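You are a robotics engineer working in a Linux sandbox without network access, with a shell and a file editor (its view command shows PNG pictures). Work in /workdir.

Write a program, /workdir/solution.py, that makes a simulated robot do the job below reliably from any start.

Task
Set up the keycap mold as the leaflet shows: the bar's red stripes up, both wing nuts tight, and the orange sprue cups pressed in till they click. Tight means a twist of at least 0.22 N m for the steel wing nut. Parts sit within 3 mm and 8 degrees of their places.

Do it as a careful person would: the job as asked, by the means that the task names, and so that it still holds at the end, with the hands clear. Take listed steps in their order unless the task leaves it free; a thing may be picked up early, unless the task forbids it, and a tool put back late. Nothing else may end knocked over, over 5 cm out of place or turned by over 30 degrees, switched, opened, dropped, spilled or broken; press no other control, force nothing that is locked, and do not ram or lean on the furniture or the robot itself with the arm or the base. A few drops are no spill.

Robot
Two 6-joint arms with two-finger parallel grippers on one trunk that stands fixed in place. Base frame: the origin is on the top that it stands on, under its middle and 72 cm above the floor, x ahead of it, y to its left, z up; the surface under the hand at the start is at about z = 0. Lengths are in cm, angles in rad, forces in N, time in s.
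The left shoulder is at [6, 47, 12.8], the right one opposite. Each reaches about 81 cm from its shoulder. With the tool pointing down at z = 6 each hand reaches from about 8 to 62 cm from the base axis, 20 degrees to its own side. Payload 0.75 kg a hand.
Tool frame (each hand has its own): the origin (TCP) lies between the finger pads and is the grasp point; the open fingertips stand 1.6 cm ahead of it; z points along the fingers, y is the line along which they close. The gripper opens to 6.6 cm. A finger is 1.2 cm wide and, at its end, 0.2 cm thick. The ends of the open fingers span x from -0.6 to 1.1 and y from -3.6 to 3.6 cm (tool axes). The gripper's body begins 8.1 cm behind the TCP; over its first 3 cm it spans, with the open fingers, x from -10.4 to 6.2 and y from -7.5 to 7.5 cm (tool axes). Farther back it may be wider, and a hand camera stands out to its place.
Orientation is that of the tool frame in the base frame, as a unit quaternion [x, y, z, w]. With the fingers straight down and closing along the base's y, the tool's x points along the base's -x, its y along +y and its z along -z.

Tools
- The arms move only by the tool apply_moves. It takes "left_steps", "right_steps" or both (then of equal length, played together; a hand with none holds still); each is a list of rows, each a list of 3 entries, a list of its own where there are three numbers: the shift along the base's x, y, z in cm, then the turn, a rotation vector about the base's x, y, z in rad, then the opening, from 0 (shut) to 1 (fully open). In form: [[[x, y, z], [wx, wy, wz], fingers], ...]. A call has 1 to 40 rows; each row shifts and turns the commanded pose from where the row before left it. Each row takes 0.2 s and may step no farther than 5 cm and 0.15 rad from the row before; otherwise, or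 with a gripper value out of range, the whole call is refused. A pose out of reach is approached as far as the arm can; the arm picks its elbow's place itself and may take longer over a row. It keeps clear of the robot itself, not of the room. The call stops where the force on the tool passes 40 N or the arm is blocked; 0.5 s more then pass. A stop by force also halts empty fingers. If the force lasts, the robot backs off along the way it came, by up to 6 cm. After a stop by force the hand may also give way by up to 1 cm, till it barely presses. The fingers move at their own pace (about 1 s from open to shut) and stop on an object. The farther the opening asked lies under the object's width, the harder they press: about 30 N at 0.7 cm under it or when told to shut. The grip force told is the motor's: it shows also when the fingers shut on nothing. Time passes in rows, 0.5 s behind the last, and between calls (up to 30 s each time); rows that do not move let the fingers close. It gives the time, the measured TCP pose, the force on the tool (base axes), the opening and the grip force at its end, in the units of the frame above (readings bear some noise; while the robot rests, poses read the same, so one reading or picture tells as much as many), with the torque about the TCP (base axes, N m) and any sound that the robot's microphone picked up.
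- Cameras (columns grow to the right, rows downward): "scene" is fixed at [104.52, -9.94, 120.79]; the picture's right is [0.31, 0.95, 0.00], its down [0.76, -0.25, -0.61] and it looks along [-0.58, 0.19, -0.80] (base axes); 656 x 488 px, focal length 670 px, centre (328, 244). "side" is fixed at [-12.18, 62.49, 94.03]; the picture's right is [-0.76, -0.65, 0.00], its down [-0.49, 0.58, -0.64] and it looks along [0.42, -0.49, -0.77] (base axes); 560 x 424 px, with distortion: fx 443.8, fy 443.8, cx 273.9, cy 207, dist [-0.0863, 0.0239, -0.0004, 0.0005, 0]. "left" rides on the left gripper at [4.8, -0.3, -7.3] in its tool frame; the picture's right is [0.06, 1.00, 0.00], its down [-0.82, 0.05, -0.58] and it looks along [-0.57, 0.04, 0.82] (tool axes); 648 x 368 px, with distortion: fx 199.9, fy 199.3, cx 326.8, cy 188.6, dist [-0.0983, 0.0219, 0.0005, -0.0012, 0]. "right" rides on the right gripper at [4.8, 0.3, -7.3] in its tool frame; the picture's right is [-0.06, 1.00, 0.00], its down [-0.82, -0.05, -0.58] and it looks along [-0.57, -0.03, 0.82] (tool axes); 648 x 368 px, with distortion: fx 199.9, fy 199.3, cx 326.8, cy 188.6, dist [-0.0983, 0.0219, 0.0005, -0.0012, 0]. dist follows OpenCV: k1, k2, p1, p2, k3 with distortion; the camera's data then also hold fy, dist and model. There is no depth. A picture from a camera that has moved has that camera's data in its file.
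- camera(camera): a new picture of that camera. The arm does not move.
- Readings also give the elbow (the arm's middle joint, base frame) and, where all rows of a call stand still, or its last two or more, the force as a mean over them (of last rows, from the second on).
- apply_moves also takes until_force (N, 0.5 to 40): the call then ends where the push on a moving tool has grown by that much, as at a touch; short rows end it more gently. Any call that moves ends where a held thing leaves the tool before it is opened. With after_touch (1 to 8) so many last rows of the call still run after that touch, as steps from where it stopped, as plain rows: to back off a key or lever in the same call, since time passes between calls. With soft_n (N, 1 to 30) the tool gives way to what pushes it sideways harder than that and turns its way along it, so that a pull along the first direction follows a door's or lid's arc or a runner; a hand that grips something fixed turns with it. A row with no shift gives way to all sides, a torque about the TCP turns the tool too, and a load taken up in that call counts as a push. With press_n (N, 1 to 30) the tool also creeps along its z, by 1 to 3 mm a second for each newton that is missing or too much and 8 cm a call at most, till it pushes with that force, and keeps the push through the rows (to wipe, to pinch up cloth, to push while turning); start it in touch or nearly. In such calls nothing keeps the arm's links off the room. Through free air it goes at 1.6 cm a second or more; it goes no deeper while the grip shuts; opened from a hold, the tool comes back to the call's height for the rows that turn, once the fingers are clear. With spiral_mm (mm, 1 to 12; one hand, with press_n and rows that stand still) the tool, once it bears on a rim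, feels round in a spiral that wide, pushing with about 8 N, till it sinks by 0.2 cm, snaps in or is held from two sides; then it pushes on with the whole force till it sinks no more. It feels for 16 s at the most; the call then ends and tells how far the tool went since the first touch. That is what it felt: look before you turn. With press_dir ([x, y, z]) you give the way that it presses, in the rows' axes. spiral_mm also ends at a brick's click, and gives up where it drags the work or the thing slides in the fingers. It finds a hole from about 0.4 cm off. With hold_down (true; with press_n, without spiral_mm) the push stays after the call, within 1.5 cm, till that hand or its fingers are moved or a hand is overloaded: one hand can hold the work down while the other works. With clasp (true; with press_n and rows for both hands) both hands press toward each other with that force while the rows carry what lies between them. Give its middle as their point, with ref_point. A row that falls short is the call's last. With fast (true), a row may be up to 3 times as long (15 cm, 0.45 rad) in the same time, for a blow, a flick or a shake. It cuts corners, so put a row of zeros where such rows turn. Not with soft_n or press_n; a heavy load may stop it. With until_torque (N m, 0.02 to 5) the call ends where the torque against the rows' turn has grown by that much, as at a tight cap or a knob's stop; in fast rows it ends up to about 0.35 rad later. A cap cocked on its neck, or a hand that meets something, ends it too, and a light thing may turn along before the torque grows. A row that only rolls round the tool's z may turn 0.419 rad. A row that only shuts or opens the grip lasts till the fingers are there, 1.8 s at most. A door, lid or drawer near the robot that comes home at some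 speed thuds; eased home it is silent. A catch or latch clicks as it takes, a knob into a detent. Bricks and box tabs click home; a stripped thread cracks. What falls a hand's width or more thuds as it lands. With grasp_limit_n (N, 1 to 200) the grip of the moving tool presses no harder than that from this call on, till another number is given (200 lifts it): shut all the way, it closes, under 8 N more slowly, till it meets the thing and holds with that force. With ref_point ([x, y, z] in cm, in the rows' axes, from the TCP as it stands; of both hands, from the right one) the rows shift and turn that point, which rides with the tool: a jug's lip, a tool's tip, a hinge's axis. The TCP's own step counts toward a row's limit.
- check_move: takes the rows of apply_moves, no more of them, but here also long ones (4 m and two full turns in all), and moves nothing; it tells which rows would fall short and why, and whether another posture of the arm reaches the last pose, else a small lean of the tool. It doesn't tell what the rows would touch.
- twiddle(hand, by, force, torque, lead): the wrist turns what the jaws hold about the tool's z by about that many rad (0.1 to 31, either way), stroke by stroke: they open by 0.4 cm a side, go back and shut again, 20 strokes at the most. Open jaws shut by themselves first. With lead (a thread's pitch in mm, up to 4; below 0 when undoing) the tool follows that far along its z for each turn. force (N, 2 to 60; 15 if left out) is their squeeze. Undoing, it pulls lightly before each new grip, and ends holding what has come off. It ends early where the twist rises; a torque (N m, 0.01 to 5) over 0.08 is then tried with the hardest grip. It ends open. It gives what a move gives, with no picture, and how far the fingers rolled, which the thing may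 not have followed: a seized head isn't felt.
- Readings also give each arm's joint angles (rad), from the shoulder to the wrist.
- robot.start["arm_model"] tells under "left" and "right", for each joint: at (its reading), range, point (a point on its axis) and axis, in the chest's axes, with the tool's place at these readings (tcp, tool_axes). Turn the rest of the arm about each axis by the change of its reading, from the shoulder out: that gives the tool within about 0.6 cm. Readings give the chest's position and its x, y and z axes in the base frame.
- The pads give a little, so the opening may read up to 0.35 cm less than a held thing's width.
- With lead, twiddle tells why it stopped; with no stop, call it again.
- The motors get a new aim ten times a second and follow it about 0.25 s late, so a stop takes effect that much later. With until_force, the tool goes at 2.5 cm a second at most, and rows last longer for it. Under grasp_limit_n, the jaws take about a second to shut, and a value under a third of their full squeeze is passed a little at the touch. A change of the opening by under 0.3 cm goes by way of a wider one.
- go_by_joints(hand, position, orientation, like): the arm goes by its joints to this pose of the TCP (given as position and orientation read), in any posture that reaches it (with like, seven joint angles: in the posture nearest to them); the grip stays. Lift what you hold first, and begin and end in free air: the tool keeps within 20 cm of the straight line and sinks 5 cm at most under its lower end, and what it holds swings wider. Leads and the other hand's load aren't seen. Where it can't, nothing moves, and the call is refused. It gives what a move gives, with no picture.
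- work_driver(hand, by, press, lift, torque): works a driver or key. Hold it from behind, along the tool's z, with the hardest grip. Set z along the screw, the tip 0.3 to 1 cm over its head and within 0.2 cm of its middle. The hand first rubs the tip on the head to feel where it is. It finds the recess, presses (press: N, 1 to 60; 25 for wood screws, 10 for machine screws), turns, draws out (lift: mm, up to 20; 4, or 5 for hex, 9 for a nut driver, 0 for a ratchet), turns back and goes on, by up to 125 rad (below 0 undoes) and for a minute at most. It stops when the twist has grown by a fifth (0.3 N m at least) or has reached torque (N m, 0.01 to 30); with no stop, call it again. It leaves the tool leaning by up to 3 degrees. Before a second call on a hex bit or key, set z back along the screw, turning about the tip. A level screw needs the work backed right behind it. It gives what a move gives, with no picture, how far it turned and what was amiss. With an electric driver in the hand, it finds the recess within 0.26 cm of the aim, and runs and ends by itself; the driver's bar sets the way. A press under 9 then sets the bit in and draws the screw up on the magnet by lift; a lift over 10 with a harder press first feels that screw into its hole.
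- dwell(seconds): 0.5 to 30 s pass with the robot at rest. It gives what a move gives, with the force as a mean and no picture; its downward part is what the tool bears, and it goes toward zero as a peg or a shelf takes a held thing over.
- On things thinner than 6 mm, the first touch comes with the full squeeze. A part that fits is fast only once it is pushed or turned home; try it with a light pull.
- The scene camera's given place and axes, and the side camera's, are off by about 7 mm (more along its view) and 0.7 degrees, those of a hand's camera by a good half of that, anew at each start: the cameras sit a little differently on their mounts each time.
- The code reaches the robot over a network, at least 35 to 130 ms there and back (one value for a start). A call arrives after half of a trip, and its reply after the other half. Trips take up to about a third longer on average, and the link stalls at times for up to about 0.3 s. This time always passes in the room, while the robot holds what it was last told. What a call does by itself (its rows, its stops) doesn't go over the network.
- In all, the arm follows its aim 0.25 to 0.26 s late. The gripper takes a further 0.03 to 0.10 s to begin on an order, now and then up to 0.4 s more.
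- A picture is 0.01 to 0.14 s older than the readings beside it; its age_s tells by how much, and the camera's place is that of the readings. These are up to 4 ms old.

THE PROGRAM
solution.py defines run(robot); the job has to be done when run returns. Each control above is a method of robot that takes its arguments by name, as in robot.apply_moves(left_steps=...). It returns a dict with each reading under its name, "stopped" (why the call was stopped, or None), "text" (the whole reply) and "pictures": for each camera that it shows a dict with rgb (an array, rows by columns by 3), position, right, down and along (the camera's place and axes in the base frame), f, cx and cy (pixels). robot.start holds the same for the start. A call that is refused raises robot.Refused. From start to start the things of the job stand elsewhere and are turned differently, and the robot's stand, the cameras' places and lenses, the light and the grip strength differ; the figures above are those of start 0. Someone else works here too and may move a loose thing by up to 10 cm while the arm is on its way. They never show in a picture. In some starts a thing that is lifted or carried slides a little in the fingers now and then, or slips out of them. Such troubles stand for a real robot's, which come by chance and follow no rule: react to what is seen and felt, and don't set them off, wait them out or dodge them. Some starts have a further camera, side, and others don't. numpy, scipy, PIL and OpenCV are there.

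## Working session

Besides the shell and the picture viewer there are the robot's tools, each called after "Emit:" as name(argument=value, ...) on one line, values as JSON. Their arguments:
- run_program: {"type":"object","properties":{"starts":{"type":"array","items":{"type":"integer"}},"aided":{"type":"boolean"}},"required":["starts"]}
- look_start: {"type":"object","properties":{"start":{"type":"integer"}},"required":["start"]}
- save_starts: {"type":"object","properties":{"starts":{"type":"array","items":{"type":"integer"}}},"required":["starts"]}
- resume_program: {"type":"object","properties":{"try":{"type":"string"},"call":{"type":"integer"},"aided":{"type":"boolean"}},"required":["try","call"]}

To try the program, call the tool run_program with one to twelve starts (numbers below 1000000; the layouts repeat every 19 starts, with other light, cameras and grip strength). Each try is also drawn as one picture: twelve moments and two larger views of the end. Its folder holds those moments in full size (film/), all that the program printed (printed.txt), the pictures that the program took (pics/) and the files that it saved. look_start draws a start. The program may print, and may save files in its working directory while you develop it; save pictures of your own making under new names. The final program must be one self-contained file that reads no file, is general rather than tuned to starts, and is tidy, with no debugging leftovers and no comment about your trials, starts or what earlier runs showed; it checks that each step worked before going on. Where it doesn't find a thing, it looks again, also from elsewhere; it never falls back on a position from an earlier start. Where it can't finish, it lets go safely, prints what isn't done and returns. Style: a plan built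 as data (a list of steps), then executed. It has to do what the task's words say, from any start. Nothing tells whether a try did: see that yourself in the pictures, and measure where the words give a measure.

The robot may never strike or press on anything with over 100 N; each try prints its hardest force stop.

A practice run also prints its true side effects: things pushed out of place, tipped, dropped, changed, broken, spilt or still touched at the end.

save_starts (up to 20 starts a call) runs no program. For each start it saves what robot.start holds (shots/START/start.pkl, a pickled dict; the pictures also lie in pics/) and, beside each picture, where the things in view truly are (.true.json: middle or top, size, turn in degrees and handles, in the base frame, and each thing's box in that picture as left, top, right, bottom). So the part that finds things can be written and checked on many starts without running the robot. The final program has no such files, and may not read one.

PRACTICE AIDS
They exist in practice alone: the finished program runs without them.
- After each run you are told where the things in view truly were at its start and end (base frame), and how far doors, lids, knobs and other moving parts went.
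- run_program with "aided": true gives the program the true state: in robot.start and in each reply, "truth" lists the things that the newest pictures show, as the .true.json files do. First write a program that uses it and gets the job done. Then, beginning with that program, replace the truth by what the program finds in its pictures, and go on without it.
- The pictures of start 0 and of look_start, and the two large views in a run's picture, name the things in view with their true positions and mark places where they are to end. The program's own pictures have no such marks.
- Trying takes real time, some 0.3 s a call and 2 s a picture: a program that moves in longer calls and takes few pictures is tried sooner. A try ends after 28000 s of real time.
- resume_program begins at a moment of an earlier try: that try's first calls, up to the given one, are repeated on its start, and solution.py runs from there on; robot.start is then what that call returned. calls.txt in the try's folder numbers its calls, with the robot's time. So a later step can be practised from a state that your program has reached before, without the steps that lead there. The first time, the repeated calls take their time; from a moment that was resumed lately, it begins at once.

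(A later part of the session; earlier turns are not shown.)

```bash
cd /workdir && ls && wc -l src/*.py dev.py && cat src/g_job.py
```

```text
__pycache__
ba.pkl
ba.py
bf.py
cmdan.py
dev.py
exp.py
fol.py
fr.pkl
kin.py
mk.sh
pics
runs
shots
solution.py
src
start0
t1.py
t2.py
t3.py
t4.py
t5.py
t6.py
t7.py
t8.py
t9.py
tr.py
trk.py
v
vis.py
vw.py
   76 src/a_geometry.py
  174 src/b_kit.py
  154 src/c_vision.py
  232 src/d_world.py
  123 src/e_find.py
  146 src/f_arm.py
  350 src/g_job.py
   70 dev.py
 1325 total
# ---------------------------------------------------------------- the job

LOOKOUTS = [(25, 12, 21), (34, 26, 17), (21, 27, 17), (36, 8, 18), (20, 5, 18), (40, 36, 20), (26, 40, 20)]
IN_FINGERS = (0.25, 0.02, 0.35, 0.01, 0.08, 0.01)
ON_STUD = (0.02, 0.02, 0.03, 0.003, 0.003, 0.06)
OPEN_BY = 1.4
FAR_EDGE = 47.0
AT_REST = (0.25, 0.25, 0.02, 0.004, 0.004, 0.08)


class Job:
    def __init__(self, robot):
        self.robot, self.world = robot, World()
        self.arms = [Arm(robot, self.world, name) for name in ("left", "right")]
        add = self.world.add_thing
        self.base, self.bar = add("clamp base", None), add("clamp bar", Bar())
        self.blocks = {colour: add(f"{colour} block", Block(colour)) for colour in LENGTHS}
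        self.cores = {colour: add(f"core for the {colour} block", Core(colour)) for colour in LENGTHS}
        self.cups = [add(f"sprue cup {i + 1}", Cup()) for i in range(3)]
        self.nuts = [add(f"wing nut {i + 1}", Nut()) for i in range(2)]

    # ---- looking

    def look(self, arm, skip=()):
        """Takes a picture with a hand's camera and notes which of the known things nearby it shows."""
        view = arm.look()
        view.seen = {}
        for thing in self.world.things:
            near = 45 if thing in (self.base, self.bar) else 26
            if thing.known and thing not in skip and norm(thing.pose[:3, 3] - arm.camera.pose[:3, 3]) < near:
                shift = IN_FINGERS if thing.parent is arm else None
                view.seen[thing] = self.world.observe(view, thing, shift=shift)
        return view

    def lookouts(self, arm):
        return [frame((x, y * arm.side, z)) @ DOWN for x, y, z in LOOKOUTS]

    def calibrate(self, arm):
        """Finds the camera's place from the fingers, and the arm's errors from the base."""
        fingers = False
        for lookout in self.lookouts(arm):
            self.travel(arm, lookout, FULL_GAP)
            view = arm.look()
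            fingers = self.world.observe(view, arm, 0.75) or fingers
            if (self.world.observe(view, self.base, 0.75) if self.base.known else find_base(view, self.base)) and fingers:
                return
        raise Trouble(f"the {arm.name} hand's camera does not find the clamp base")

    def survey(self, parts):
        for index, arm in itertools.product(range(len(LOOKOUTS)), self.arms):
            if all(part.known for part in parts):
                return
            self.travel(arm, self.lookouts(arm)[index], FULL_GAP)
            view = self.look(arm)
            for part in self.world.things:
                if not part.known:
                    find_part(view, part)
        raise Trouble("not found: " + ", ".join(part.name for part in parts if not part.known))

    # ---- moving about

    def load_of(self, arm):
        return next((thing for thing in self.world.things if thing.known and thing.parent is arm), None)

    def glide(self, arm, goal, gap=None):
        """Goes to a pose over whatever lies between."""
        begin, load = arm.pose, self.load_of(arm)
        track = np.linspace(tip_of(begin), tip_of(goal), 40)
        hang = max(0, tip_of(begin)[2] - load.pose[2, 3]) if load else 0
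        radius = 13.5 if load is self.bar else 4.5
        height = next(z for z in np.arange(3.25, 20, 0.25) if clearance(self.world, track, load, z).min() > radius) + 1.2 + hang
        over = [raised(pose, height - tip_of(pose)[2]) for pose in (begin, goal) if tip_of(pose)[2] < height - 0.3]
        arm.move(*over, goal, gap=gap)

    def park(self, arm):
        self.glide(arm, frame((24, 35 * arm.side, 16)) @ DOWN)

    def travel(self, arm, goal, gap=None):
        """Goes to a pose after the other arm has made way."""
        other = self.arms[arm is self.arms[0]]
        track = np.linspace(arm.pose[:2, 3], goal[:2, 3], 20)
        if norm(track - other.pose[:2, 3], axis=1).min() < 23 or other.side * other.pose[1, 3] < 11:
            self.park(other)
        self.glide(arm, goal, gap)

    def home_in(self, arm, goal_now, tolerance, must_see=None, tries=5):
        """Looks and corrects till the fingertips are at a goal that is worked out anew from each picture."""
        for attempt in range(tries + 1):
            view = self.look(arm)
            if must_see and not view.seen.get(must_see):
                raise Trouble(f"the {must_see.name} is not where it was")
            goal = goal_now()
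            miss, turn = tip_of(goal) - tip_of(arm.pose), turn_of(goal @ inv(arm.pose))
            print('   miss', miss.round(2), np.degrees(turn).round(1))
            if attempt == tries or (norm(miss * (1, 1, 0.4)) < tolerance and abs(turn[2]) < 0.015 and norm(turn) < 0.03):
                return
            if norm(miss[:2]) > 0.35 or norm(turn[:2]) > 0.025:
                arm.move(goal, stride=0.5)
            else:
                arm.nudge(goal)

    # ---- picking and placing

    def grips(self, part):
        """Tool poses, in a part's frame, that hold it from above; the later ones lean more."""
        shape = part.shape
        for lean in (0,) if isinstance(shape, (Nut, Bar)) else (0, 0.14, -0.14, 0.28, -0.28):
            yield (frame((0, 0, shape.height - shape.grip_depth), (0, lean, 0)) @ DOWN
                   @ frame((0 if isinstance(shape, Nut) else -Fingers.MIDDLE, 0, -Fingers.TIP)))

    def holds(self, arm, part, grip, pose, step, lift):
        """The turns of a part about its z at which an arm can hold it in a pose, each with its cost and the hand's roll."""
        for angle in np.arange(0, 6.2, step):
            turn = frame(turn=(0, 0, angle))
            tool = pose @ turn @ grip
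            joints, room = arm.posture(raised(tool, lift))
            free = self.world.distance(transform(tool, Fingers.hull(part.shape.width + OPEN_BY)), part)
            if room > 0 and free > 0:
                overhang = transform(tool, [(-10.4, y, -10) for y in (-7.5, 7.5)])[:, 0].max() - FAR_EDGE
                cost = 4 * max(0, 0.35 - room) + 4 * max(0, 0.7 - free) + 0.2 * max(0, overhang) + 0.15 * abs(joints[5])
                yield cost, turn, joints[5]

    def choose(self, part, origin, target, step):
        """The best arm, grip and turns of the part at both ends for bringing it from one pose to another."""
        options = []
        for arm, grip in itertools.product(self.arms, self.grips(part)):
            ends = list(self.holds(arm, part, grip, target, step, part.shape.entry + 2))
            for first, last in itertools.product(ends and self.holds(arm, part, grip, origin, part.shape.period, 5), ends):
                cost = first[0] + last[0] + 4 * tilt_of(grip @ DOWN) + 0.15 * abs(first[2] - last[2])
                options.append((cost, arm, grip, first[1], last[1]))
        return min(options, key=lambda option: option[0], default=None)

    def reach_for(self, arm, part, grip):
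        """Brings the open fingers around a part."""
        shape = part.shape
        self.travel(arm, raised(part.pose @ grip, shape.grip_depth + 1.7), shape.width + OPEN_BY)
        if not part.parent:
            part.loosen((0.1, 0.1, 0, 0, 0, 0.03))
        if not self.look(arm).seen.get(part):
            part.local = None
            raise Trouble(f"the {part.name} is not where it was")
        arm.move(part.pose @ grip, stride=1.0)
        self.home_in(arm, lambda: part.pose @ grip, 0.13, must_see=part)

    def shut_on(self, arm, part):
        width = arm.set_gap(part.shape.width - 1.2)
        if abs(width - part.shape.width + 0.12) > 0.3:
            raise Trouble(f"the {part.name} is not in the fingers")

    def pick(self, arm, part, grip):
        self.grip = grip
        print(part.name, arm.name, np.degrees(tilt_of(grip @ DOWN)).round())
        self.reach_for(arm, part, grip)
        self.shut_on(arm, part)
        held = inv(arm.pose) @ part.pose
        held[1, 3] = 0
        part.put(arm, held, (0.1, 0.05, 0.08, 0.02, 0.03, 0.02))

    def offset(self, part, seat):
        """A part's twist away from its seat on the base."""
        return log_twist(inv(self.base.pose @ seat) @ part.pose)

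    def rise(self, part, seat):
        """How far a part, or the bar's higher end, is above its seat."""
        offset = self.offset(part, seat)
        return offset[2] + abs(offset[4]) * STUD_SPAN * (part is self.bar)

    def over(self, part, seat, height):
        """The tool's pose that has the held part at a height above its seat."""
        return raised(self.base.pose @ seat, height) @ inv(part.local)

    def work_down(self, arm, part, seat, level):
        """Stirs a part that is pressed on its seat till it has sunk below a level."""
        for radius in (0.25, 0.35, None):
            part.loosen((0.05, 0.01, 0.05, 0.005, 0.03, 0.005))
            self.look(arm)
            print('   down', self.offset(part, seat).round(3), arm.reply[arm.name + '_contact_force'])
            if self.rise(part, seat) < level:
                return True
            if radius:
                arm.stir(self.over(part, seat, self.offset(part, seat)[2] - 0.4), radius)
        return False

    def insert(self, arm, part, seat):
        """Carries a held part to its seat and gets it started there."""
        entry = part.shape.entry
        self.travel(arm, self.over(part, seat, entry + 1.4))
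        part.loosen((0.1, 0.02, 0.1, 0.01, 0.04, 0.01))
        self.look(arm)
        print('   held', log_twist(part.local @ self.grip).round(2))
        for attempt in range(3):
            arm.move(self.over(part, seat, entry + 0.4), stride=0.5)
            self.home_in(arm, lambda: self.over(part, seat, entry + 0.4), 0.08, must_see=part)
            arm.nudge(self.over(part, seat, entry - 0.6), touching=True)
            if self.work_down(arm, part, seat, entry - 0.3):
                return
        raise Trouble(f"the {part.name} does not go in")

    def release(self, arm, part, spread=(0.1, 0.1, 0.15, 0.03, 0.03, 0.03)):
        pose = part.pose
        arm.set_gap(part.shape.width + OPEN_BY)
        part.put(self.base, inv(self.base.pose) @ pose, spread)
        arm.move(raised(arm.pose, 3), stride=1.0)
        self.look(arm)

    def pass_on(self, part, seat, step):
        """Sets a part down on a bare spot of the board from which an arm can bring it to its seat."""
        arm = min(self.arms, key=lambda arm: norm(arm.points[1] - part.pose[:3, 3]))
        self.travel(arm, self.lookouts(arm)[0], FULL_GAP)
        top, options = TopView(self.look(arm), BOARD_TOP), []
        for x, y in itertools.product((0, -4, 4), (8.5, -8.5)):
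            spot = self.base.pose @ frame((x, y, 0))
            print('   spot', spot[:2, 3], top.bare(spot[:2, 3], 2.5))
            if top.bare(spot[:2, 3], 2.5) and clearance(self.world, [spot[:2, 3]], part)[0] > 3:
                there, on = self.choose(part, part.pose, spot, np.pi / 2), None
                if there:
                    on = self.choose(part, spot @ there[4], self.base.pose @ seat, step)
                if on:
                    options.append((there[0] + on[0], *there[1:4], frame((x, y, 0)) @ there[4]))
        if not options:
            raise Trouble(f"no arm can bring the {part.name} to its place")
        _, arm, grip, turn, spot = min(options, key=lambda option: option[0])
        part.put(None, part.pose @ turn, AT_REST)
        self.pick(arm, part, grip)
        self.travel(arm, self.over(part, spot, 1.0))
        self.look(arm)
        arm.move(self.over(part, spot, -0.1), stride=0.4, touching=True)
        self.release(arm, part)
        part.put(None, level(part.pose[:2, 3], BOARD_TOP, yaw_of(part.pose)), AT_REST)

    def mount(self, part, seat):
        self.survey([part])
        step = np.pi / 4 if isinstance(part.shape, (Nut, Cup)) else np.pi
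        if not self.choose(part, part.pose, self.base.pose @ seat, step):
            self.pass_on(part, seat, step)
        _, arm, grip, a, b = self.choose(part, part.pose, self.base.pose @ seat, step)
        seat = seat @ b
        part.put(None, part.pose @ a, AT_REST)
        self.pick(arm, part, grip)
        self.insert(arm, part, seat)
        if part is self.bar:
            arm.move(self.over(part, seat, -0.2), stride=0.4, touching=True)
            self.work_down(arm, part, seat, 0.13)
        elif part in self.nuts:
            arm.nudge(self.over(part, seat, 0.1), touching=True)
        elif part in self.cups:
            for depth in np.arange(0.1, 2.5, 0.3):
                arm.nudge(self.over(part, seat, -depth), touching=True)
                print('   press', round(depth, 1), arm.reply[arm.name + '_contact_force'], self.offset(part, seat), _truth('cup'))
                if 'click' in arm.reply['text'] or arm.push > 28:
                    print(arm.reply['text'][-200:])
                    break
        self.release(arm, part)
        print('   left', self.offset(part, seat).round(3))
        if part in self.nuts:
            part.put(self.base, level(seat[:2, 3], seat[2, 3], yaw_of(part.local)), (0.02, 0.02, 0.03, 0.003, 0.003, 0.1))

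    # ---- turning the nuts

    def take_hold(self, nut):
        """Puts the open fingers around a nut on its stud, with the wrist wound back."""
        grip = next(self.grips(nut))
        options = [(cost - 0.15 * abs(roll) + abs(roll - 1.3), arm, turn) for arm in self.arms
                   for cost, turn, roll in self.holds(arm, nut, grip, nut.pose, np.pi, 3)]
        _, arm, turn = min(options, key=lambda option: option[0])
        nut.put(self.base, nut.local @ turn, ON_STUD)
        self.reach_for(arm, nut, grip)
        return arm, grip

    def turned(self, nut, by):
        nut.put(self.base, nut.local @ frame((0, 0, PITCH * by / (2 * np.pi)), (0, 0, by)), ON_STUD)

    def wind_back(self, arm, nut, grip):
        arm.set_gap(Nut.width + OPEN_BY)
        arm.roll(np.pi)
        nut.put(self.base, nut.local @ frame(turn=(0, 0, np.pi)), ON_STUD)
        self.home_in(arm, lambda: nut.pose @ grip, 0.16)

    def run_down(self, nut, gap):
        arm, grip = self.take_hold(nut)
        left = (STUD_TOP - Nut.entry - BAR_TOP - gap) / PITCH * 2 * np.pi
        while left > 0.1:
            self.shut_on(arm, nut)
            by = arm.roll(-min(left, np.pi), until_torque=0.2)
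            print('   stroke', round(by, 2), arm.twist, nut.local[2, 3].round(2), _truth('nut'))
            self.turned(nut, by)
            left += by
            if arm.reply['stopped']:
                break
            if left > 0.1:
                self.wind_back(arm, nut, grip)
        arm.set_gap(Nut.width + OPEN_BY)
        arm.move(raised(arm.pose, 3), stride=1.0)

    def tighten(self, nut, torque):
        arm, grip = self.take_hold(nut)
        self.shut_on(arm, nut)
        total = 0
        for _ in range(60):
            by = arm.roll(-0.2 if arm.twist < 0.12 else -0.08)
            total += by
            self.turned(nut, by)
            print('   turn %.2f' % total, arm.twist, arm.shape.gap, '%.3f' % (arm.aim[5] - arm.read[5]), _truth('nut'), _truth('bar'))
            if arm.twist > torque:
                break
            if arm.read[5] < -2.2:
                self.wind_back(arm, nut, grip)
                self.shut_on(arm, nut)
        arm.set_gap(Nut.width + OPEN_BY)
        arm.move(raised(arm.pose, 3), stride=1.0)

    def get_bearings(self):
        for arm in self.arms:
            self.calibrate(arm)
        self.survey(self.world.things)

    def plan(self):
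        steps, stations = [], self.base.shape.stations
        def far_first(pairs):
            pairs = sorted(pairs, key=lambda pair: -norm((self.base.pose @ pair[1] - pair[0].pose)[:3, 3]))
            return [(f"seat the {part.name}", self.mount, part, seat) for part, seat in pairs]
        steps += far_first((self.blocks[colour], frame((x, 0, PLATE))) for colour, x in stations.items())
        steps += far_first((self.cores[colour], frame((x, 0, BLOCK_TOP - Core.entry))) for colour, x in stations.items())
        steps += far_first([(self.bar, frame((0, 0, CORE_TOP)))])
        steps += far_first(zip(self.nuts, [frame((x, 0, STUD_TOP - Nut.entry)) for x in (-STUD_SPAN, STUD_SPAN)]))
        gap = (0.0, 0.03, 0.06, 0.1)[int(abs(self.robot.start['left_position'][0]) * 100 + .5) % 4]
        print('GAP', gap)
        steps += [("run down", self.run_down, nut, gap) for nut in self.nuts]
        steps += [("tighten", self.tighten, self.nuts[i], 0.33) for i in (1, 0, 1)]
        steps += far_first(zip(self.cups, [frame((x, 0, BAR_TOP - Cup.entry)) for x in STATIONS]))
        return steps

    def execute(self, step):
        name, action, *arguments = step
        for attempt in range(3):
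            try:
                return action(*arguments)
            except Trouble as trouble:
                print('TROUBLE', trouble)
                if any(self.load_of(arm) for arm in self.arms):
                    raise


def run(robot):
    job = Job(robot)
    job.get_bearings()
    for step in job.plan():
        job.execute(step)
```

```bash
cd /workdir && cat src/f_arm.py src/a_geometry.py src/b_kit.py
```

```text
# ---------------------------------------------------------------- moving an arm

DOWN = frame(turn=(0, np.pi, 0))
FULL_GAP = 6.6


def reported_pose(reply, name):
    return frame(reply[name + "_position"], Rotation.from_quat(reply[name + "_orientation"]).as_rotvec())


def tip_of(tool):
    return transform(tool, (0, 0, Fingers.TIP))


class Arm(Chain):
    """Drives an arm. Its joints sag, and stay put till their aims lead them by a dead band; the aims allow for both."""
    FINE = [1, 3, 4, 5]  # shoulder and wrist: small moves leave waist and elbow held by their friction
    LEAST_STEP = np.array([0.0015, 0.003, 0.002, 0.001, 0.001, 0.003])

    def __init__(self, robot, world, name):
        super().__init__(world, name, robot.start)
        self.robot = robot
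        self.note(robot.start)
        mount = inv(self.pose) @ Picture(robot.start["pictures"][name]).given_pose
        self.camera = Body(world, name + " camera")
        self.camera.put(self, mount, (0.3, 0.3, 0.45, 0.005, 0.005, 0.005))
        world.members += [self, self.camera]
        self.aim, self.sure = self.read + self.slack(self.read)[0], np.zeros(6, bool)
        self.gap, self.side = self.shape.gap, np.sign(self.points[1, 1])

    def slack(self, joints):
        """Each joint's sag and dead band in a posture."""
        pose, twists = self.forward(joints)
        lever = (adjoint(frame(-transform(pose, (0, 0, -12)))) @ twists)[2]
        return (1e-3 * np.array([0, 0.61 * lever[1] - 0.3 * lever[2], 0.3 * lever[2], 0, 0, 0]),
                1e-3 * np.array([4.5, 1.3 + 0.24 * abs(lever[1]), 5.7, 2.5, 2.3, 5.5]))

    def posture(self, goal):
        """Elbow-up joints for a pose and how much room they leave, which is below zero out of reach."""
        way, start = goal[:2, 3] - self.points[1, :2], self.tool[:2, 3] - self.points[1, :2]
        seed = self.zero.copy()
        seed[0] += wrap(np.arctan2(way[1], way[0]) - np.arctan2(start[1], start[0])) * self.axes[0, 2]
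        pose, twists = self.forward(seed)
        seed[5] += wrap(yaw_of(goal) - yaw_of(pose)) * twists[5, 5]
        joints = wrap(self.inverse(goal, seed))
        if norm(self.forward(joints)[0] - goal) > 0.02:
            return joints, -1.0
        return joints, min(joints[2] - 0.7, *(joints - self.limits[:, 0] - 0.1), *(self.limits[:, 1] - joints - 0.1))

    def path(self, goals, stride):
        """Joints along straight lines through some poses, slowing toward the end."""
        result, joints = [], self.joints
        for goal in goals:
            begin, end = self.forward(joints)[0], self.posture(goal)[0]
            length = max(norm(goal[:3, 3] - begin[:3, 3]), 20 * abs(end - joints).max(),
                         28 * norm(turn_of(goal @ inv(begin))), 1e-6)
            left = [0.0]
            while left[-1] < length:
                left.append(left[-1] + (min(stride, 0.25 + left[-1]) if goal is goals[-1] else stride))
            for share in 1 - np.array(left[-2::-1]) / left[-1]:
                between = joints + share * (end - joints)
                pose = self.forward(between)[0]
                pose[:3, 3] = begin[:3, 3] + share * (goal[:3, 3] - begin[:3, 3])
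                result.append(self.inverse(pose, between))
            joints = end
        return result

    def move(self, *goals, stride=3.5, gap=None, touching=False):
        self.follow(self.path(goals, stride), gap, touching)

    def nudge(self, goal, gap=None, touching=False, stride=0.3):
        """A short, slow and exact move of the fingertips."""
        begin = self.joints
        end = self.inverse(goal, begin, self.FINE, tilt_weight=0.0)
        count = max(2, int(np.ceil(abs((end - begin) * (50, 50, 30, 20, 20, 5)).max() / stride)))
        self.follow(np.linspace(begin, end, count + 1)[1:], gap, touching)

    def stir(self, goal, radius):
        """Presses toward a goal while the fingertips spiral out and in again."""
        shares = np.linspace(0, 1, 32)
        offsets = radius * np.sin(np.pi * shares) * np.exp(8j * np.pi * shares)
        self.follow([self.inverse(frame((offset.real, offset.imag, 0)) @ goal, self.joints, self.FINE, tilt_weight=0.0)
                     for offset in offsets], touching=True)

    def set_gap(self, gap):
        """Eases off any push, then opens or shuts the fingers; gives the gap that they reach."""
        rows = self.rows_to(self.read + self.slack(self.read)[0])
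        self.gap = float(np.clip(gap, 0, FULL_GAP))
        self.send(rows + [[[0, 0, 0], [0, 0, 0], self.gap / FULL_GAP]])
        return self.shape.gap

    def roll(self, by, step=0.41, **options):
        """Turns the last joint alone; gives how far it went."""
        before, count = self.read[5], int(abs(by) / step) + 1
        turn = self.forward(self.aim)[1][3:, 5] * by / count
        self.aim[5] += by
        self.send([[[0, 0, 0], turn.tolist(), self.gap / FULL_GAP]] * count, **options)
        return self.read[5] - before

    @property
    def push(self):
        return self.reply[self.name + "_contact_force"][2]

    @property
    def twist(self):
        return self.reply[self.name + "_moment"][2]

    def follow(self, path, gap=None, touching=False, **options):
        """Goes through true joint angles; unless touching, learns from the result where the robot's aims are."""
        self.gap = self.gap if gap is None else float(np.clip(gap, 0, FULL_GAP))
        rows, resting, way = [], self.read, np.zeros(6)
        for joints in np.array(path) - self.error:
            moving = abs(joints - resting) > np.where((joints - resting) * way > 0, 0, self.LEAST_STEP)
            way = np.where(moving, np.sign(joints - resting), way)
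            resting = np.where(moving, joints, resting)
            sag, band = self.slack(resting)
            rows += self.rows_to(resting + sag + way * band)
        for first in range(0, len(rows), 40):
            self.send(rows[first:first + 40], **options)
        if not touching:
            miss = self.read - resting
            self.aim += miss * np.where(self.sure & (abs(miss) < 0.012), 0.3, 0.8)
            self.sure |= way != 0

    def rows_to(self, aim):
        begin, end = self.forward(self.aim)[0], self.forward(aim)[0]
        shift, turn = end[:3, 3] - begin[:3, 3], turn_of(end @ inv(begin))
        count = int(max(norm(shift) / 4.9, norm(turn) / 0.148)) + 1
        self.aim = aim
        return [[(shift / count).tolist(), (turn / count).tolist(), self.gap / FULL_GAP]] * count

    def send(self, rows, **options):
        self.note(self.robot.apply_moves(**{self.name + "_steps": rows}, **options))
        if self.reply["stopped"]:
            self.aim, self.sure = self.read + self.slack(self.read)[0], np.zeros(6, bool)
            if not options:
                raise Trouble(f"the {self.name} arm was stopped: {self.reply['stopped']}")

    def note(self, reply):
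        self.reply, self.shape.gap = reply, reply[self.name + "_grip_width"]
        self.take_reading(reported_pose(reply, self.name), np.array(reply[self.name + "_joint angles"])[self.JOINTS])

    def look(self):
        return View(self.robot.camera(camera=self.name)["pictures"][self.name], self.camera)


"""Sets up the keycap mold: blocks, cores, clamp bar, wing nuts and sprue cups.

The hand cameras fit edge models of the kit's parts. One Kalman filter holds the parts' poses,
the arms' joint errors and the cameras' mounts. Lengths are in cm, angles in rad.
"""
import itertools

import cv2
import numpy as np
from numpy.linalg import inv, norm
from scipy.spatial.transform import Rotation


class Trouble(Exception):
    """A step did not work out."""


# ---------------------------------------------------------------- geometry

def frame(shift=(0, 0, 0), turn=(0, 0, 0)):
    """A 4x4 pose from a shift and a rotation vector or matrix."""
    pose = np.eye(4)
    turn = np.array(turn, float)
    pose[:3, :3] = cv2.Rodrigues(turn)[0] if turn.ndim == 1 else Rotation.from_matrix(turn).as_matrix()
    pose[:3, 3] = shift
    return pose


def turn_of(pose):
    return Rotation.from_matrix(pose[:3, :3]).as_rotvec()


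def tilt_of(pose):
    return np.arccos(np.clip(pose[2, 2], -1, 1))


def yaw_of(pose):
    return np.arctan2(pose[1, 0], pose[0, 0])


def wrap(angle, period=2 * np.pi):
    return (angle + period / 2) % period - period / 2


def raised(pose, by):
    return frame((0, 0, by)) @ pose


def transform(pose, points):
    return np.asarray(points, float) @ pose[:3, :3].T + pose[:3, 3]


def exp_twists(twists):
    """Rotation matrices and shifts of many twists (shift part first)."""
    v, w = twists[:, :3], twists[:, 3:]
    a = np.maximum(norm(w, axis=1, keepdims=True), 1e-4)
    wv = np.cross(w, v)
    shifts = v + (1 - np.cos(a)) / a ** 2 * wv + (a - np.sin(a)) / a ** 3 * np.cross(w, wv)
    return Rotation.from_rotvec(w).as_matrix(), shifts


def exp_twist(twist):
    turns, shifts = exp_twists(np.asarray(twist, float)[None])
    return np.block([[turns[0], shifts.T], [0, 0, 0, 1]])


def log_twist(pose):
    p, w = pose[:3, 3], turn_of(pose)
    return np.r_[p - np.cross(w, p) / 2 + np.cross(w, np.cross(w, p)) / 12, w]


def adjoint(pose):
    turn = pose[:3, :3]
    return np.block([[turn, np.cross(pose[:3, 3], turn.T).T], [np.zeros((3, 3)), turn]])


# ---------------------------------------------------------------- the kit
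# A part's frame lies under its middle, z up; the fingers close along its y; it goes into its seat by entry.
# An edge is a row of point and tangent; seen by the eye, its colour lies to the tangent's left.

BOARD_TOP = 0.9
PLATE, RIM, STUD_TOP, STUD_SPAN = 1.2, 0.5, 6.8, 11.2
BLOCK_TOP, CORE_TOP, BAR_TOP = 3.4, 4.4, 5.2  # above the base's foot, as are PLATE and STUD_TOP
PITCH = 0.1
STATIONS = (-6.0, 0.0, 6.0)
LENGTHS = {"pink": 3.2, "yellow": 4.15, "teal": 5.1}
CHANNELS = {"light": (1 / 3, 1 / 3, 1 / 3), "red": (1, -1, 0), "pink": (1, -1, 0), "teal": (-1, 1, 0),
            "yellow": (0.5, 0.5, -1), "orange": (1, 0, -1)}


def segment(a, b, count, trim=0.2):
    a, b = np.array(a, float), np.array(b, float)
    length = norm(b - a)
    trim = min(trim, length / 3)
    along = np.linspace(trim, length - trim, count)[:, None]
    return np.c_[a + along * (b - a) / length, np.tile((b - a) / length, (count, 1))]


def rectangle(middle, half_x, half_y, counts, trim=0.2):
    corners = np.array([(-1, -1, 0), (1, -1, 0), (1, 1, 0), (-1, 1, 0)]) * (half_x, half_y, 0) + middle
    return np.vstack([segment(corners[i], corners[(i + 1) % 4], counts[i % 2], trim) for i in range(4)])


def arc(middle, radius, count, start=0.0, span=2 * np.pi):
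    a = start + (np.arange(count) + 0.5) * span / count
    return np.c_[radius * np.c_[np.cos(a), np.sin(a), 0 * a] + middle, -np.sin(a), np.cos(a), 0 * a]


def reverse(edges):
    return edges * (1, 1, 1, -1, -1, -1)


def box_silhouette(middle, half, eye):
    """The edges between the faces of a box that the eye sees and those that it doesn't."""
    half = np.array(half)
    faces = [(n, n @ (eye - middle) > abs(n) @ half) for n in np.vstack([np.eye(3), -np.eye(3)])]
    edges = []
    for (a, sees_a), (b, sees_b) in itertools.product(faces, faces):
        if sees_a and not sees_b and a @ b == 0:
            centre, reach = middle + (a + b) * half, np.cross(a, b) * half
            edges.append(segment(centre - reach, centre + reach, 2 + int(5 * norm(reach)), 0.3))
    return np.vstack(edges or [np.zeros((0, 6))])


def cone_silhouette(low, high, eye):
    """The outline of a cut cone around the z axis; low and high are its ends' (radius, z)."""
    toward = np.arctan2(eye[1], eye[0])
    radius = low[0] + (high[0] - low[0]) * (eye[2] - low[1]) / (high[1] - low[1])
    seen = np.arccos(np.clip(radius / max(norm(eye[:2]), 1e-6), -1, 1))
    near, far = (toward - seen, 2 * seen), (toward + seen, 2 * (np.pi - seen))
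    top, bottom = ((0, 0, high[1]), high[0]), ((0, 0, low[1]), low[0])
    edges = [arc(*top, 24, *far) if eye[2] > high[1] else reverse(arc(*top, 14, *near)),
             reverse(arc(*bottom, 20, *far)) if eye[2] < low[1] else arc(*bottom, 1 + int(10 * seen), *near)]
    if 1 < seen < 2:
        for side, ends in ((1, (low, high)), (-1, (high, low))):
            x, y = np.cos(toward + side * seen), np.sin(toward + side * seen)
            edges.append(segment(*[(r * x, r * y, z) for r, z in ends], 4))
    return np.vstack(edges)


class Base:
    """The clamp base. A coloured tag beside each of its pockets tells which block goes there."""

    def __init__(self, colours):
        self.stations = dict(zip(colours, STATIONS))
        self.solids = [((0, 0, PLATE / 2), (13, 3.6, PLATE / 2))]
        self.solids += [((x, 0, STUD_TOP / 2), (0.35, 0.35, STUD_TOP / 2)) for x in (-STUD_SPAN, STUD_SPAN)]
        self.solids += [((x, 0, PLATE + RIM / 2), (LENGTHS[colour] / 2 + 0.38, 1.98, RIM / 2))
                        for colour, x in self.stations.items()]

    def outline(self, eye):
        for colour, x in self.stations.items():
            yield colour, rectangle((x, 2.8, PLATE), 1.2, 0.4, (8, 4))
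            yield "light", rectangle((x, 0, PLATE + RIM), LENGTHS[colour] / 2 + 0.375, 1.975, (10, 8), 0.45)
            yield "light", reverse(rectangle((x, 0, PLATE + RIM), LENGTHS[colour] / 2 + 0.07, 1.67, (10, 8)))


class Block:
    height, width, grip_depth, entry, period = 2.2, 3.2, 1.3, RIM, np.pi

    def __init__(self, colour):
        self.colour, self.length = colour, LENGTHS[colour]
        self.solids = [((0, 0, 1.1), (self.length / 2, 1.6, 1.1))]
        if self.length == self.width:
            self.period = np.pi / 2

    def outline(self, eye):
        yield self.colour, box_silhouette(*self.solids[0], eye)


class Core:
    height, width, grip_depth, entry, period, colour = 1.6, 3.2, 0.8, 0.6, np.pi, "white"

    def __init__(self, station):
        self.length = LENGTHS[station]
        half = (self.height - self.entry) / 2
        self.solids = [((0, 0, self.entry + half), (self.length / 2, 1.6, half))]
        if self.length == self.width:
            self.period = np.pi / 2

    def outline(self, eye):
        yield "light", box_silhouette(*self.solids[0], eye)
        top = rectangle((0, 0, self.height), self.length / 2, 1.6, (8, 8))
        sight = eye - top[:, :3]
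        yield "light", top[np.cross(sight, top[:, 3:])[:, 2] > 0.02 * (sight ** 2).sum(1)]  # above a side in full view
        yield "light", reverse(arc((0, 0, self.height), 0.2, 12))


class Bar:
    height, width, length, grip_depth, entry, period, colour = 0.8, 3.0, 25.2, 0.68, STUD_TOP - CORE_TOP, np.pi, "red"
    solids = [((0, 0, 0.4), (12.6, 1.5, 0.4))]

    def outline(self, eye):
        yield "light", rectangle((0, 0, 0.8), 12.6, 1.5, (30, 6))
        for side in (-1, 1):
            yield "red", rectangle((0, side * 1.125, 0.8), 9.5, 0.175, (24, 2))
            yield "light", reverse(arc((side * STUD_SPAN, 0, 0.8), 0.35, 12))
        for x in STATIONS:
            yield "light", reverse(arc((x, 0, 0.8), 0.525, 20))


class Nut:
    height, width, length, grip_depth, entry, period, colour = 1.9, 3.6, 1.6, 1.35, 1.0, np.pi, "steel"
    solids = [((0, 0, 0.5), (0.75, 0.75, 0.5))] + [((0, y, 1.2), (0.15, 0.5, 0.7)) for y in (-1.3, 1.3)]

    def outline(self, eye):
        yield "light", reverse(arc((0, 0, self.entry), 0.31, 16))
        for side in (-1, 1):
            yield "any", arc((0, 0, self.entry), 0.81, 9, side * np.pi / 2 + 0.6, np.pi - 1.2)
            yield "any", rectangle((0, side * 1.525, self.height), 0.15, 0.285, (2, 3), 0.1)
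            for x in (-0.15, 0.15):
                yield "any", segment((x, side * 0.6, self.entry), (x, side * 1.24, self.height), 4)


class Cup:
    height, width, length, grip_depth, entry, period, colour = 2.2, 2.3, 2.3, 1.05, 0.7, np.pi / 4, "orange"
    solids = [((0, 0, 1.45), (1.1, 1.1, 0.75)), ((0, 0, 0.35), (0.5, 0.5, 0.35))]

    def outline(self, eye):
        yield "orange", cone_silhouette((1.05, self.entry), (1.15, self.height), eye)
        yield "light", reverse(arc((0, 0, self.height), 0.97, 20))


class Fingers:
    """The two fingers in the tool's frame."""
    TIP, MIDDLE = 1.6, 0.26
    solids = []
    gap = 6.6

    def corners(self, outer, inner):
        """The silhouette of the finger at +y, so far up its outer and its inner ridge."""
        y = self.gap / 2 + 0.01
        ridge, front, back = np.array([(0.76, y + 0.15, self.TIP), (0.76, y, self.TIP), (-0.23, y, self.TIP)])
        return np.array([ridge + outer * np.array((0.204, 0.43, -1)), ridge, front, back,
                         back + inner * np.array((-0.347, 0.093, -1))])

    @classmethod
    def hull(cls, gap):
        """Points on and in both fingers."""
        return np.array([(x, side * (gap / 2 + y), cls.TIP - up) for up in np.arange(0, 5.5, 0.75) for side in (-1, 1)
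                         for x in np.linspace(-0.23 - 0.35 * up, 0.76 + 0.2 * up, 5)
                         for y in np.linspace(0, 0.15 + 0.43 * up, 3)])

    def outline(self, eye):
        c = self.corners(3, 4)
        edges = reverse(np.vstack([segment(c[0], c[1], 14), segment(c[2], c[3], 8), segment(c[3], c[4], 14)]))
        yield "light", edges
        yield "light", edges * (1, -1, 1, -1, 1, -1)
```

```bash
cd /workdir && cat src/d_world.py dev.py mk.sh
```

```text
# ---------------------------------------------------------------- what the robot believes

class Body:
    """A rigid thing. Its pose is kept relative to its parent; six filter states are its error."""

    def __init__(self, world, name, shape=None):
        self.world, self.name, self.shape = world, name, shape
        self.states = world.add_states()
        self.parent = self.local = None

    @property
    def known(self):
        return self.local is not None

    @property
    def pose(self):
        return self.parent.pose @ self.local if self.parent else self.local

    def put(self, parent, local, spread):
        self.parent, self.local = parent, local
        self.world.fade(self.states, 0, spread)

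    def loosen(self, spread):
        self.world.fade(self.states, 1, spread)

    def jacobian(self):
        """The body's twist in the room for a change of the filter's states."""
        result = self.parent.jacobian() if self.parent else np.zeros((6, len(self.world.covariance)))
        result[:, self.states] += adjoint(self.pose)
        return result

    def correct(self, change):
        if self.known:
            self.local = self.local @ exp_twist(change[self.states])


class Chain:
    """An arm's kinematics. Its true joints are the read ones plus a fixed and a wandering error."""
    JOINTS = [0, 1, 3, 4, 5, 6]
    FIXED_ERROR = np.array([0.015, 0.018, 0.018, 0.04, 0.035, 0.06])
    WANDER = np.array([0.002, 0.003, 0.003, 0.004, 0.004, 0.004])

    def __init__(self, world, name, start):
        model = start["arm_model"][name]
        chest = frame(start["chest position"], np.array(start["chest axes"]).T)
        self.world, self.name, self.shape = world, name, Fingers()
        self.zero, self.limits = np.array(model["at"])[self.JOINTS], np.array(model["range"])[self.JOINTS]
        self.points = transform(chest, model["point"])[self.JOINTS]
        axes = np.array(model["axis"])[self.JOINTS] @ chest[:3, :3].T
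        self.axes = axes / norm(axes, axis=1, keepdims=True)
        self.tool = chest @ frame(model["tcp"], np.array(model["tool_axes"]).T)
        self.read, self.fixed, self.wander = self.zero.copy(), np.zeros(6), np.zeros(6)
        self.fixed_states, self.wander_states = world.add_states(), world.add_states()
        world.fade(self.fixed_states, 0, self.FIXED_ERROR)
        world.fade(self.wander_states, 0, self.WANDER)

    @property
    def error(self):
        return self.fixed + self.wander

    @property
    def joints(self):
        return self.read + self.error

    @property
    def pose(self):
        return self.forward(self.joints)[0]

    def forward(self, joints):
        """The tool's pose, and each joint's twist."""
        pose, points, axes = np.eye(4), [], []
        for point, axis, angle in zip(self.points, self.axes, joints - self.zero):
            points.append(transform(pose, point))
            axes.append(pose[:3, :3] @ axis)
            hinge = frame(turn=axis * angle)
            hinge[:3, 3] = point - hinge[:3, :3] @ point
            pose = pose @ hinge
        return pose @ self.tool, np.c_[np.cross(points, axes), axes].T

    def inverse(self, goal, joints, free=slice(None), tilt_weight=20.0):
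        """The joints near the given ones that bring the tool closest to a pose."""
        joints, weight = np.array(joints, float), np.array([1, 1, 1, tilt_weight, tilt_weight, 20])
        for _ in range(40):
            pose, twists = self.forward(joints)
            tip = transform(pose, (0, 0, Fingers.TIP))
            miss = np.r_[transform(goal, (0, 0, Fingers.TIP)) - tip, turn_of(goal @ inv(pose))]
            slope = (adjoint(frame(-tip)) @ twists)[:, free] * weight[:, None]
            step = np.linalg.solve(slope.T @ slope + 0.1 * np.eye(slope.shape[1]), slope.T @ (miss * weight))
            joints[free] += step / max(1, abs(step).max() / 0.4)
            if abs(step).max() < 1e-5:
                break
        return joints

    def take_reading(self, pose, roughly):
        read = self.inverse(pose, roughly)
        travel = norm(read - self.read)
        keep = np.exp(-0.4 * travel - min(0.04, 4 * travel))
        self.read, self.wander = read, keep * self.wander
        self.world.fade(self.wander_states, keep, self.WANDER * np.sqrt(1 - keep ** 2))

    def jacobian(self):
        result = np.zeros((6, len(self.world.covariance)))
        result[:, self.fixed_states] = result[:, self.wander_states] = self.forward(self.joints)[1]
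        return result

    def correct(self, change):
        self.fixed, self.wander = self.fixed + change[self.fixed_states], self.wander + change[self.wander_states]


def crossed(eye, points, middle, half):
    """Which of the lines from the eye to the points pass through a box."""
    ways = points - eye + 1e-9
    a, b = (np.subtract(middle, half) - eye) / ways, (np.add(middle, half) - eye) / ways
    return np.minimum(a, b).max(1).clip(0, None) < np.maximum(a, b).min(1).clip(None, 1)


class World:
    """The Kalman filter over all bodies and arms."""
    MODEL_ERROR = np.array([0.012, 0.012, 0.025, 0.003, 0.002, 0.001])

    def __init__(self):
        self.covariance = np.zeros((0, 0))
        self.members, self.things = [], []

    def add_states(self):
        self.covariance = np.pad(self.covariance, (0, 6))
        return slice(len(self.covariance) - 6, len(self.covariance))

    def add_thing(self, name, shape):
        thing = Body(self, name, shape)
        self.members.append(thing)
        self.things.append(thing)
        return thing

    def fade(self, states, keep, spread):
        self.covariance[states] *= keep
        self.covariance[:, states] *= keep
        self.covariance[states, states] += np.diag(np.square(spread))

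    def hidden(self, eye, points, but=None):
        """Which points the known things hide from the eye."""
        result = np.zeros(len(points), bool)
        for thing in self.things:
            if thing.known and thing is not but:
                back = inv(thing.pose)
                own_eye, own_points = transform(back, eye), transform(back, points)
                for middle, half in thing.shape.solids:
                    result |= crossed(own_eye, own_points, middle, np.add(half, 0.12))
        return result

    def distance(self, points, but=None):
        """How near some points come to the known things."""
        return min(norm(np.maximum(abs(transform(inv(thing.pose), points) - middle) - half, 0), axis=1).min()
                   for thing in self.things if thing.known and thing is not but for middle, half in thing.shape.solids)

    def _slope(self, body, camera):
        return adjoint(inv(body.pose)) @ (body.jacobian() - camera.jacobian())

    def fit(self, view, body):
        """Fits a body's edges in a view, without believing the result yet."""
        slope = self._slope(body, view.camera)
        covariance = slope @ self.covariance @ slope.T + np.diag(self.MODEL_ERROR ** 2)
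        return Fit(view, inv(view.camera.pose) @ body.pose, covariance, lambda pose: view.edges(body, pose))

    def believe(self, view, body, fit):
        slope, weight = self._slope(body, view.camera), inv(fit.covariance)
        gain = self.covariance @ slope.T @ weight
        wanted = slope @ gain @ log_twist(inv(fit.guess) @ fit.pose)
        change = gain @ log_twist(inv(fit.guess) @ fit.pose)
        for _ in range(3):
            for member in self.members:
                member.correct(change)
            change = gain @ (wanted - log_twist(inv(view.camera.pose @ fit.guess) @ body.pose))
        self.covariance -= gain @ (fit.covariance - inv(weight + fit.information)) @ gain.T
        self.covariance = (self.covariance + self.covariance.T) / 2

    def observe(self, view, body, support=0.6, shift=None):
        """True if the body is seen where it should be or shifted a little, False if not, None if out of sight."""
        fit = self.fit(view, body)
        if shift and fit.count >= 16 and not fit.good(0.85):
            covariance = self.covariance.copy()
            body.loosen(shift)
            shifted = self.fit(view, body)
            if shifted.count >= 30 and shifted.good(max(support + 0.1, fit.good(0) * fit.support + 0.12)):
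                fit = shifted
            else:
                self.covariance = covariance
        if fit.good(support):
            self.believe(view, body, fit)
        return fit.good(support) if fit.count >= 16 else None


class View(Picture):
    """A picture together with the camera that took it."""

    def __init__(self, data, camera):
        super().__init__(data)
        self.camera = camera

    def finger_mask(self):
        mask = np.zeros(self.size[::-1], np.uint8)
        if self.camera.parent:
            for side, border in ((1, self.size[0]), (-1, 0)):
                corners = self.camera.parent.shape.corners(3.2, 7) * (1, side, 1)
                line = self.project(transform(inv(self.camera.local), corners))
                rest = [(line[-1, 0], self.size[1]), (border, self.size[1]), (border, line[0, 1])]
                cv2.fillPoly(mask, [np.vstack([line, rest]).round().astype(np.int32)], 1)
        return cv2.dilate(mask, np.ones((5, 5), np.uint8)) > 0

    def shows(self, points):
        """Which points, given in the camera's frame, lie in the picture and beside the fingers."""
        pixels = self.project(points)
        at = np.clip(pixels + 0.5, 0, self.size - 1).astype(int)
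        return self.inside(pixels) & (points[..., 2] > 2) & ~self.finger_mask()[at[..., 1], at[..., 0]]

    def edges(self, body, pose):
        """The colours and edges that a body shows when it has this pose in the camera's frame."""
        eye = inv(pose)[:3, 3]
        outline = list(body.shape.outline(eye))
        names = np.array([name for name, edges in outline for _ in edges])
        edges = np.vstack([edges for _, edges in outline])
        if body is self.camera.parent:
            return names, edges
        points, place = edges[:, :3], self.camera.pose @ pose
        seen = self.shows(transform(pose, points))
        seen &= ~body.world.hidden(transform(place, eye), transform(place, points), but=body)
        for middle, half in body.shape.solids:
            within = (abs(points - middle) < np.add(half, 0.15)).all(1)
            seen &= within | ~crossed(eye, points, middle, half)
        return names[seen], edges[seen]




# ======== development harness ========
import pickle as _pk, time as _tm, os as _os, traceback as _tb
np.set_printoptions(precision=3, suppress=True, linewidth=200)
_LOG = []; _FOL = []; _D = {'n': 0}
class _Robot:
    def __init__(s, r): s._r = r; s.start = r.start; s.Refused = r.Refused
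    def __getattr__(s, n):
        def call(**k):
            r = getattr(s._r, n)(**k); _D['n'] += 1
            _LOG.append((n, k, {a: b for a, b in r.items() if a != 'pictures'}))
            if r.get('t'): _D['t'] = r['t']
            if r.get('truth'): _D['truth'] = r['truth']
            extra = {a: b for a, b in r.items() if b and not a.startswith(('left', 'right', 'chest')) and a not in ('t', 'text', 'truth', 'pictures', 'taken')}
            if extra: print('   >>', _D['n'], n, extra)
            return r
        return call
def _overlay(v, bodies, k=2):
    im = cv2.resize(np.clip(v.rgb, 0, 255).astype('uint8'), None, fx=k, fy=k, interpolation=cv2.INTER_CUBIC)
    for b in bodies:
        if not b.known: continue
        T = inv(v.camera.pose) @ b.pose
        col = (0, 255, 0) if getattr(v, 'seen', {}).get(b) else (255, 0, 255)
        for p in v.project(transform(T, v.edges(b, T)[1][:, :3])): cv2.circle(im, tuple((((p + .5) * k - .5) * 16).round().astype(int)), 12, col, -1, cv2.LINE_AA, 4)
    return im
_fit = World.fit
def _fit2(s, view, body):
    f = _fit(s, view, body); view.__dict__.setdefault('fits', {})[body.name] = f
    return f
World.fit = _fit2
_look = Job.look
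def _short(n): return ''.join(w[:2] for w in n.split() if w not in ('for', 'the'))
def _look2(s, arm, *a, **k):
    v = _look(s, arm, *a, **k); _D['job'] = s
    cv2.imwrite('ov_%03d.jpg' % _D['n'], _overlay(v, s.world.things)[:600, :, ::-1], [1, 88])
    print('   [%d t%.0f] look' % (_D['n'], _D.get('t', 0)), arm.name[0], ' '.join('%s:%d%s' % (_short(n), f.support * 100, ('' if f.surprise < 3.5 else '/%.0f' % f.surprise) + ('' if f.good() else '!')) for n, f in v.__dict__.get('fits', {}).items() if f.count >= 16))
    return v
Job.look = _look2
_follow = Arm.follow
def _follow2(s, path, gap=None, touching=False, **k):
    b = s.read.copy(); want = np.array(path) - s.error; a0 = s.aim.copy()
    _follow(s, path, gap, touching, **k)
    _FOL.append(dict(h=s.name, n=_D['n'], before=b, want=want, got=s.read.copy(), aim0=a0, touching=touching))
Arm.follow = _follow2
import sys as _sys, types as _ty
_m = _sys.modules['sol'] = _ty.ModuleType('sol')
for _n, _c in list(globals().items()):
    if isinstance(_c, type) and _c.__module__ == Trouble.__module__ and _c is not Trouble and not _n.startswith('_'): _c.__module__ = 'sol'; setattr(_m, _n, _c)
class _P(_pk.Pickler):
    def persistent_id(s, o): return 'robot' if isinstance(o, _Robot) else None
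def _load(path, robot):
    u = _pk.Unpickler(open(path, 'rb')); u.persistent_load = lambda k: robot
    return u.load()
def _truth(word):
    return [(t['centre'], t['yaw'], t['tilt']) for t in _D.get('truth', []) if word in t['name']]
_execute = Job.execute
def _execute2(s, step):
    print('== STEP', step[0], 'call', _D['n'])
    r = _execute(s, step)
    _P(open('job_%03d.pkl' % _D['n'], 'wb')).dump(s)
    return r
Job.execute = _execute2
_run = run
def run(robot):
    t = _tm.time()
    try: _run(_Robot(robot))
    except Exception: print(_tb.format_exc())
    _pk.dump((_LOG, _FOL), open('dev.pkl', 'wb'))
    print(' ' * globals().get('_PAD', 3000) + 'real %.0f' % (_tm.time() - t))
cat src/[a-g]_*.py > solution.py
[ "$1" = final ] || cat dev.py $@ >> solution.py
python3 -m py_compile solution.py
```

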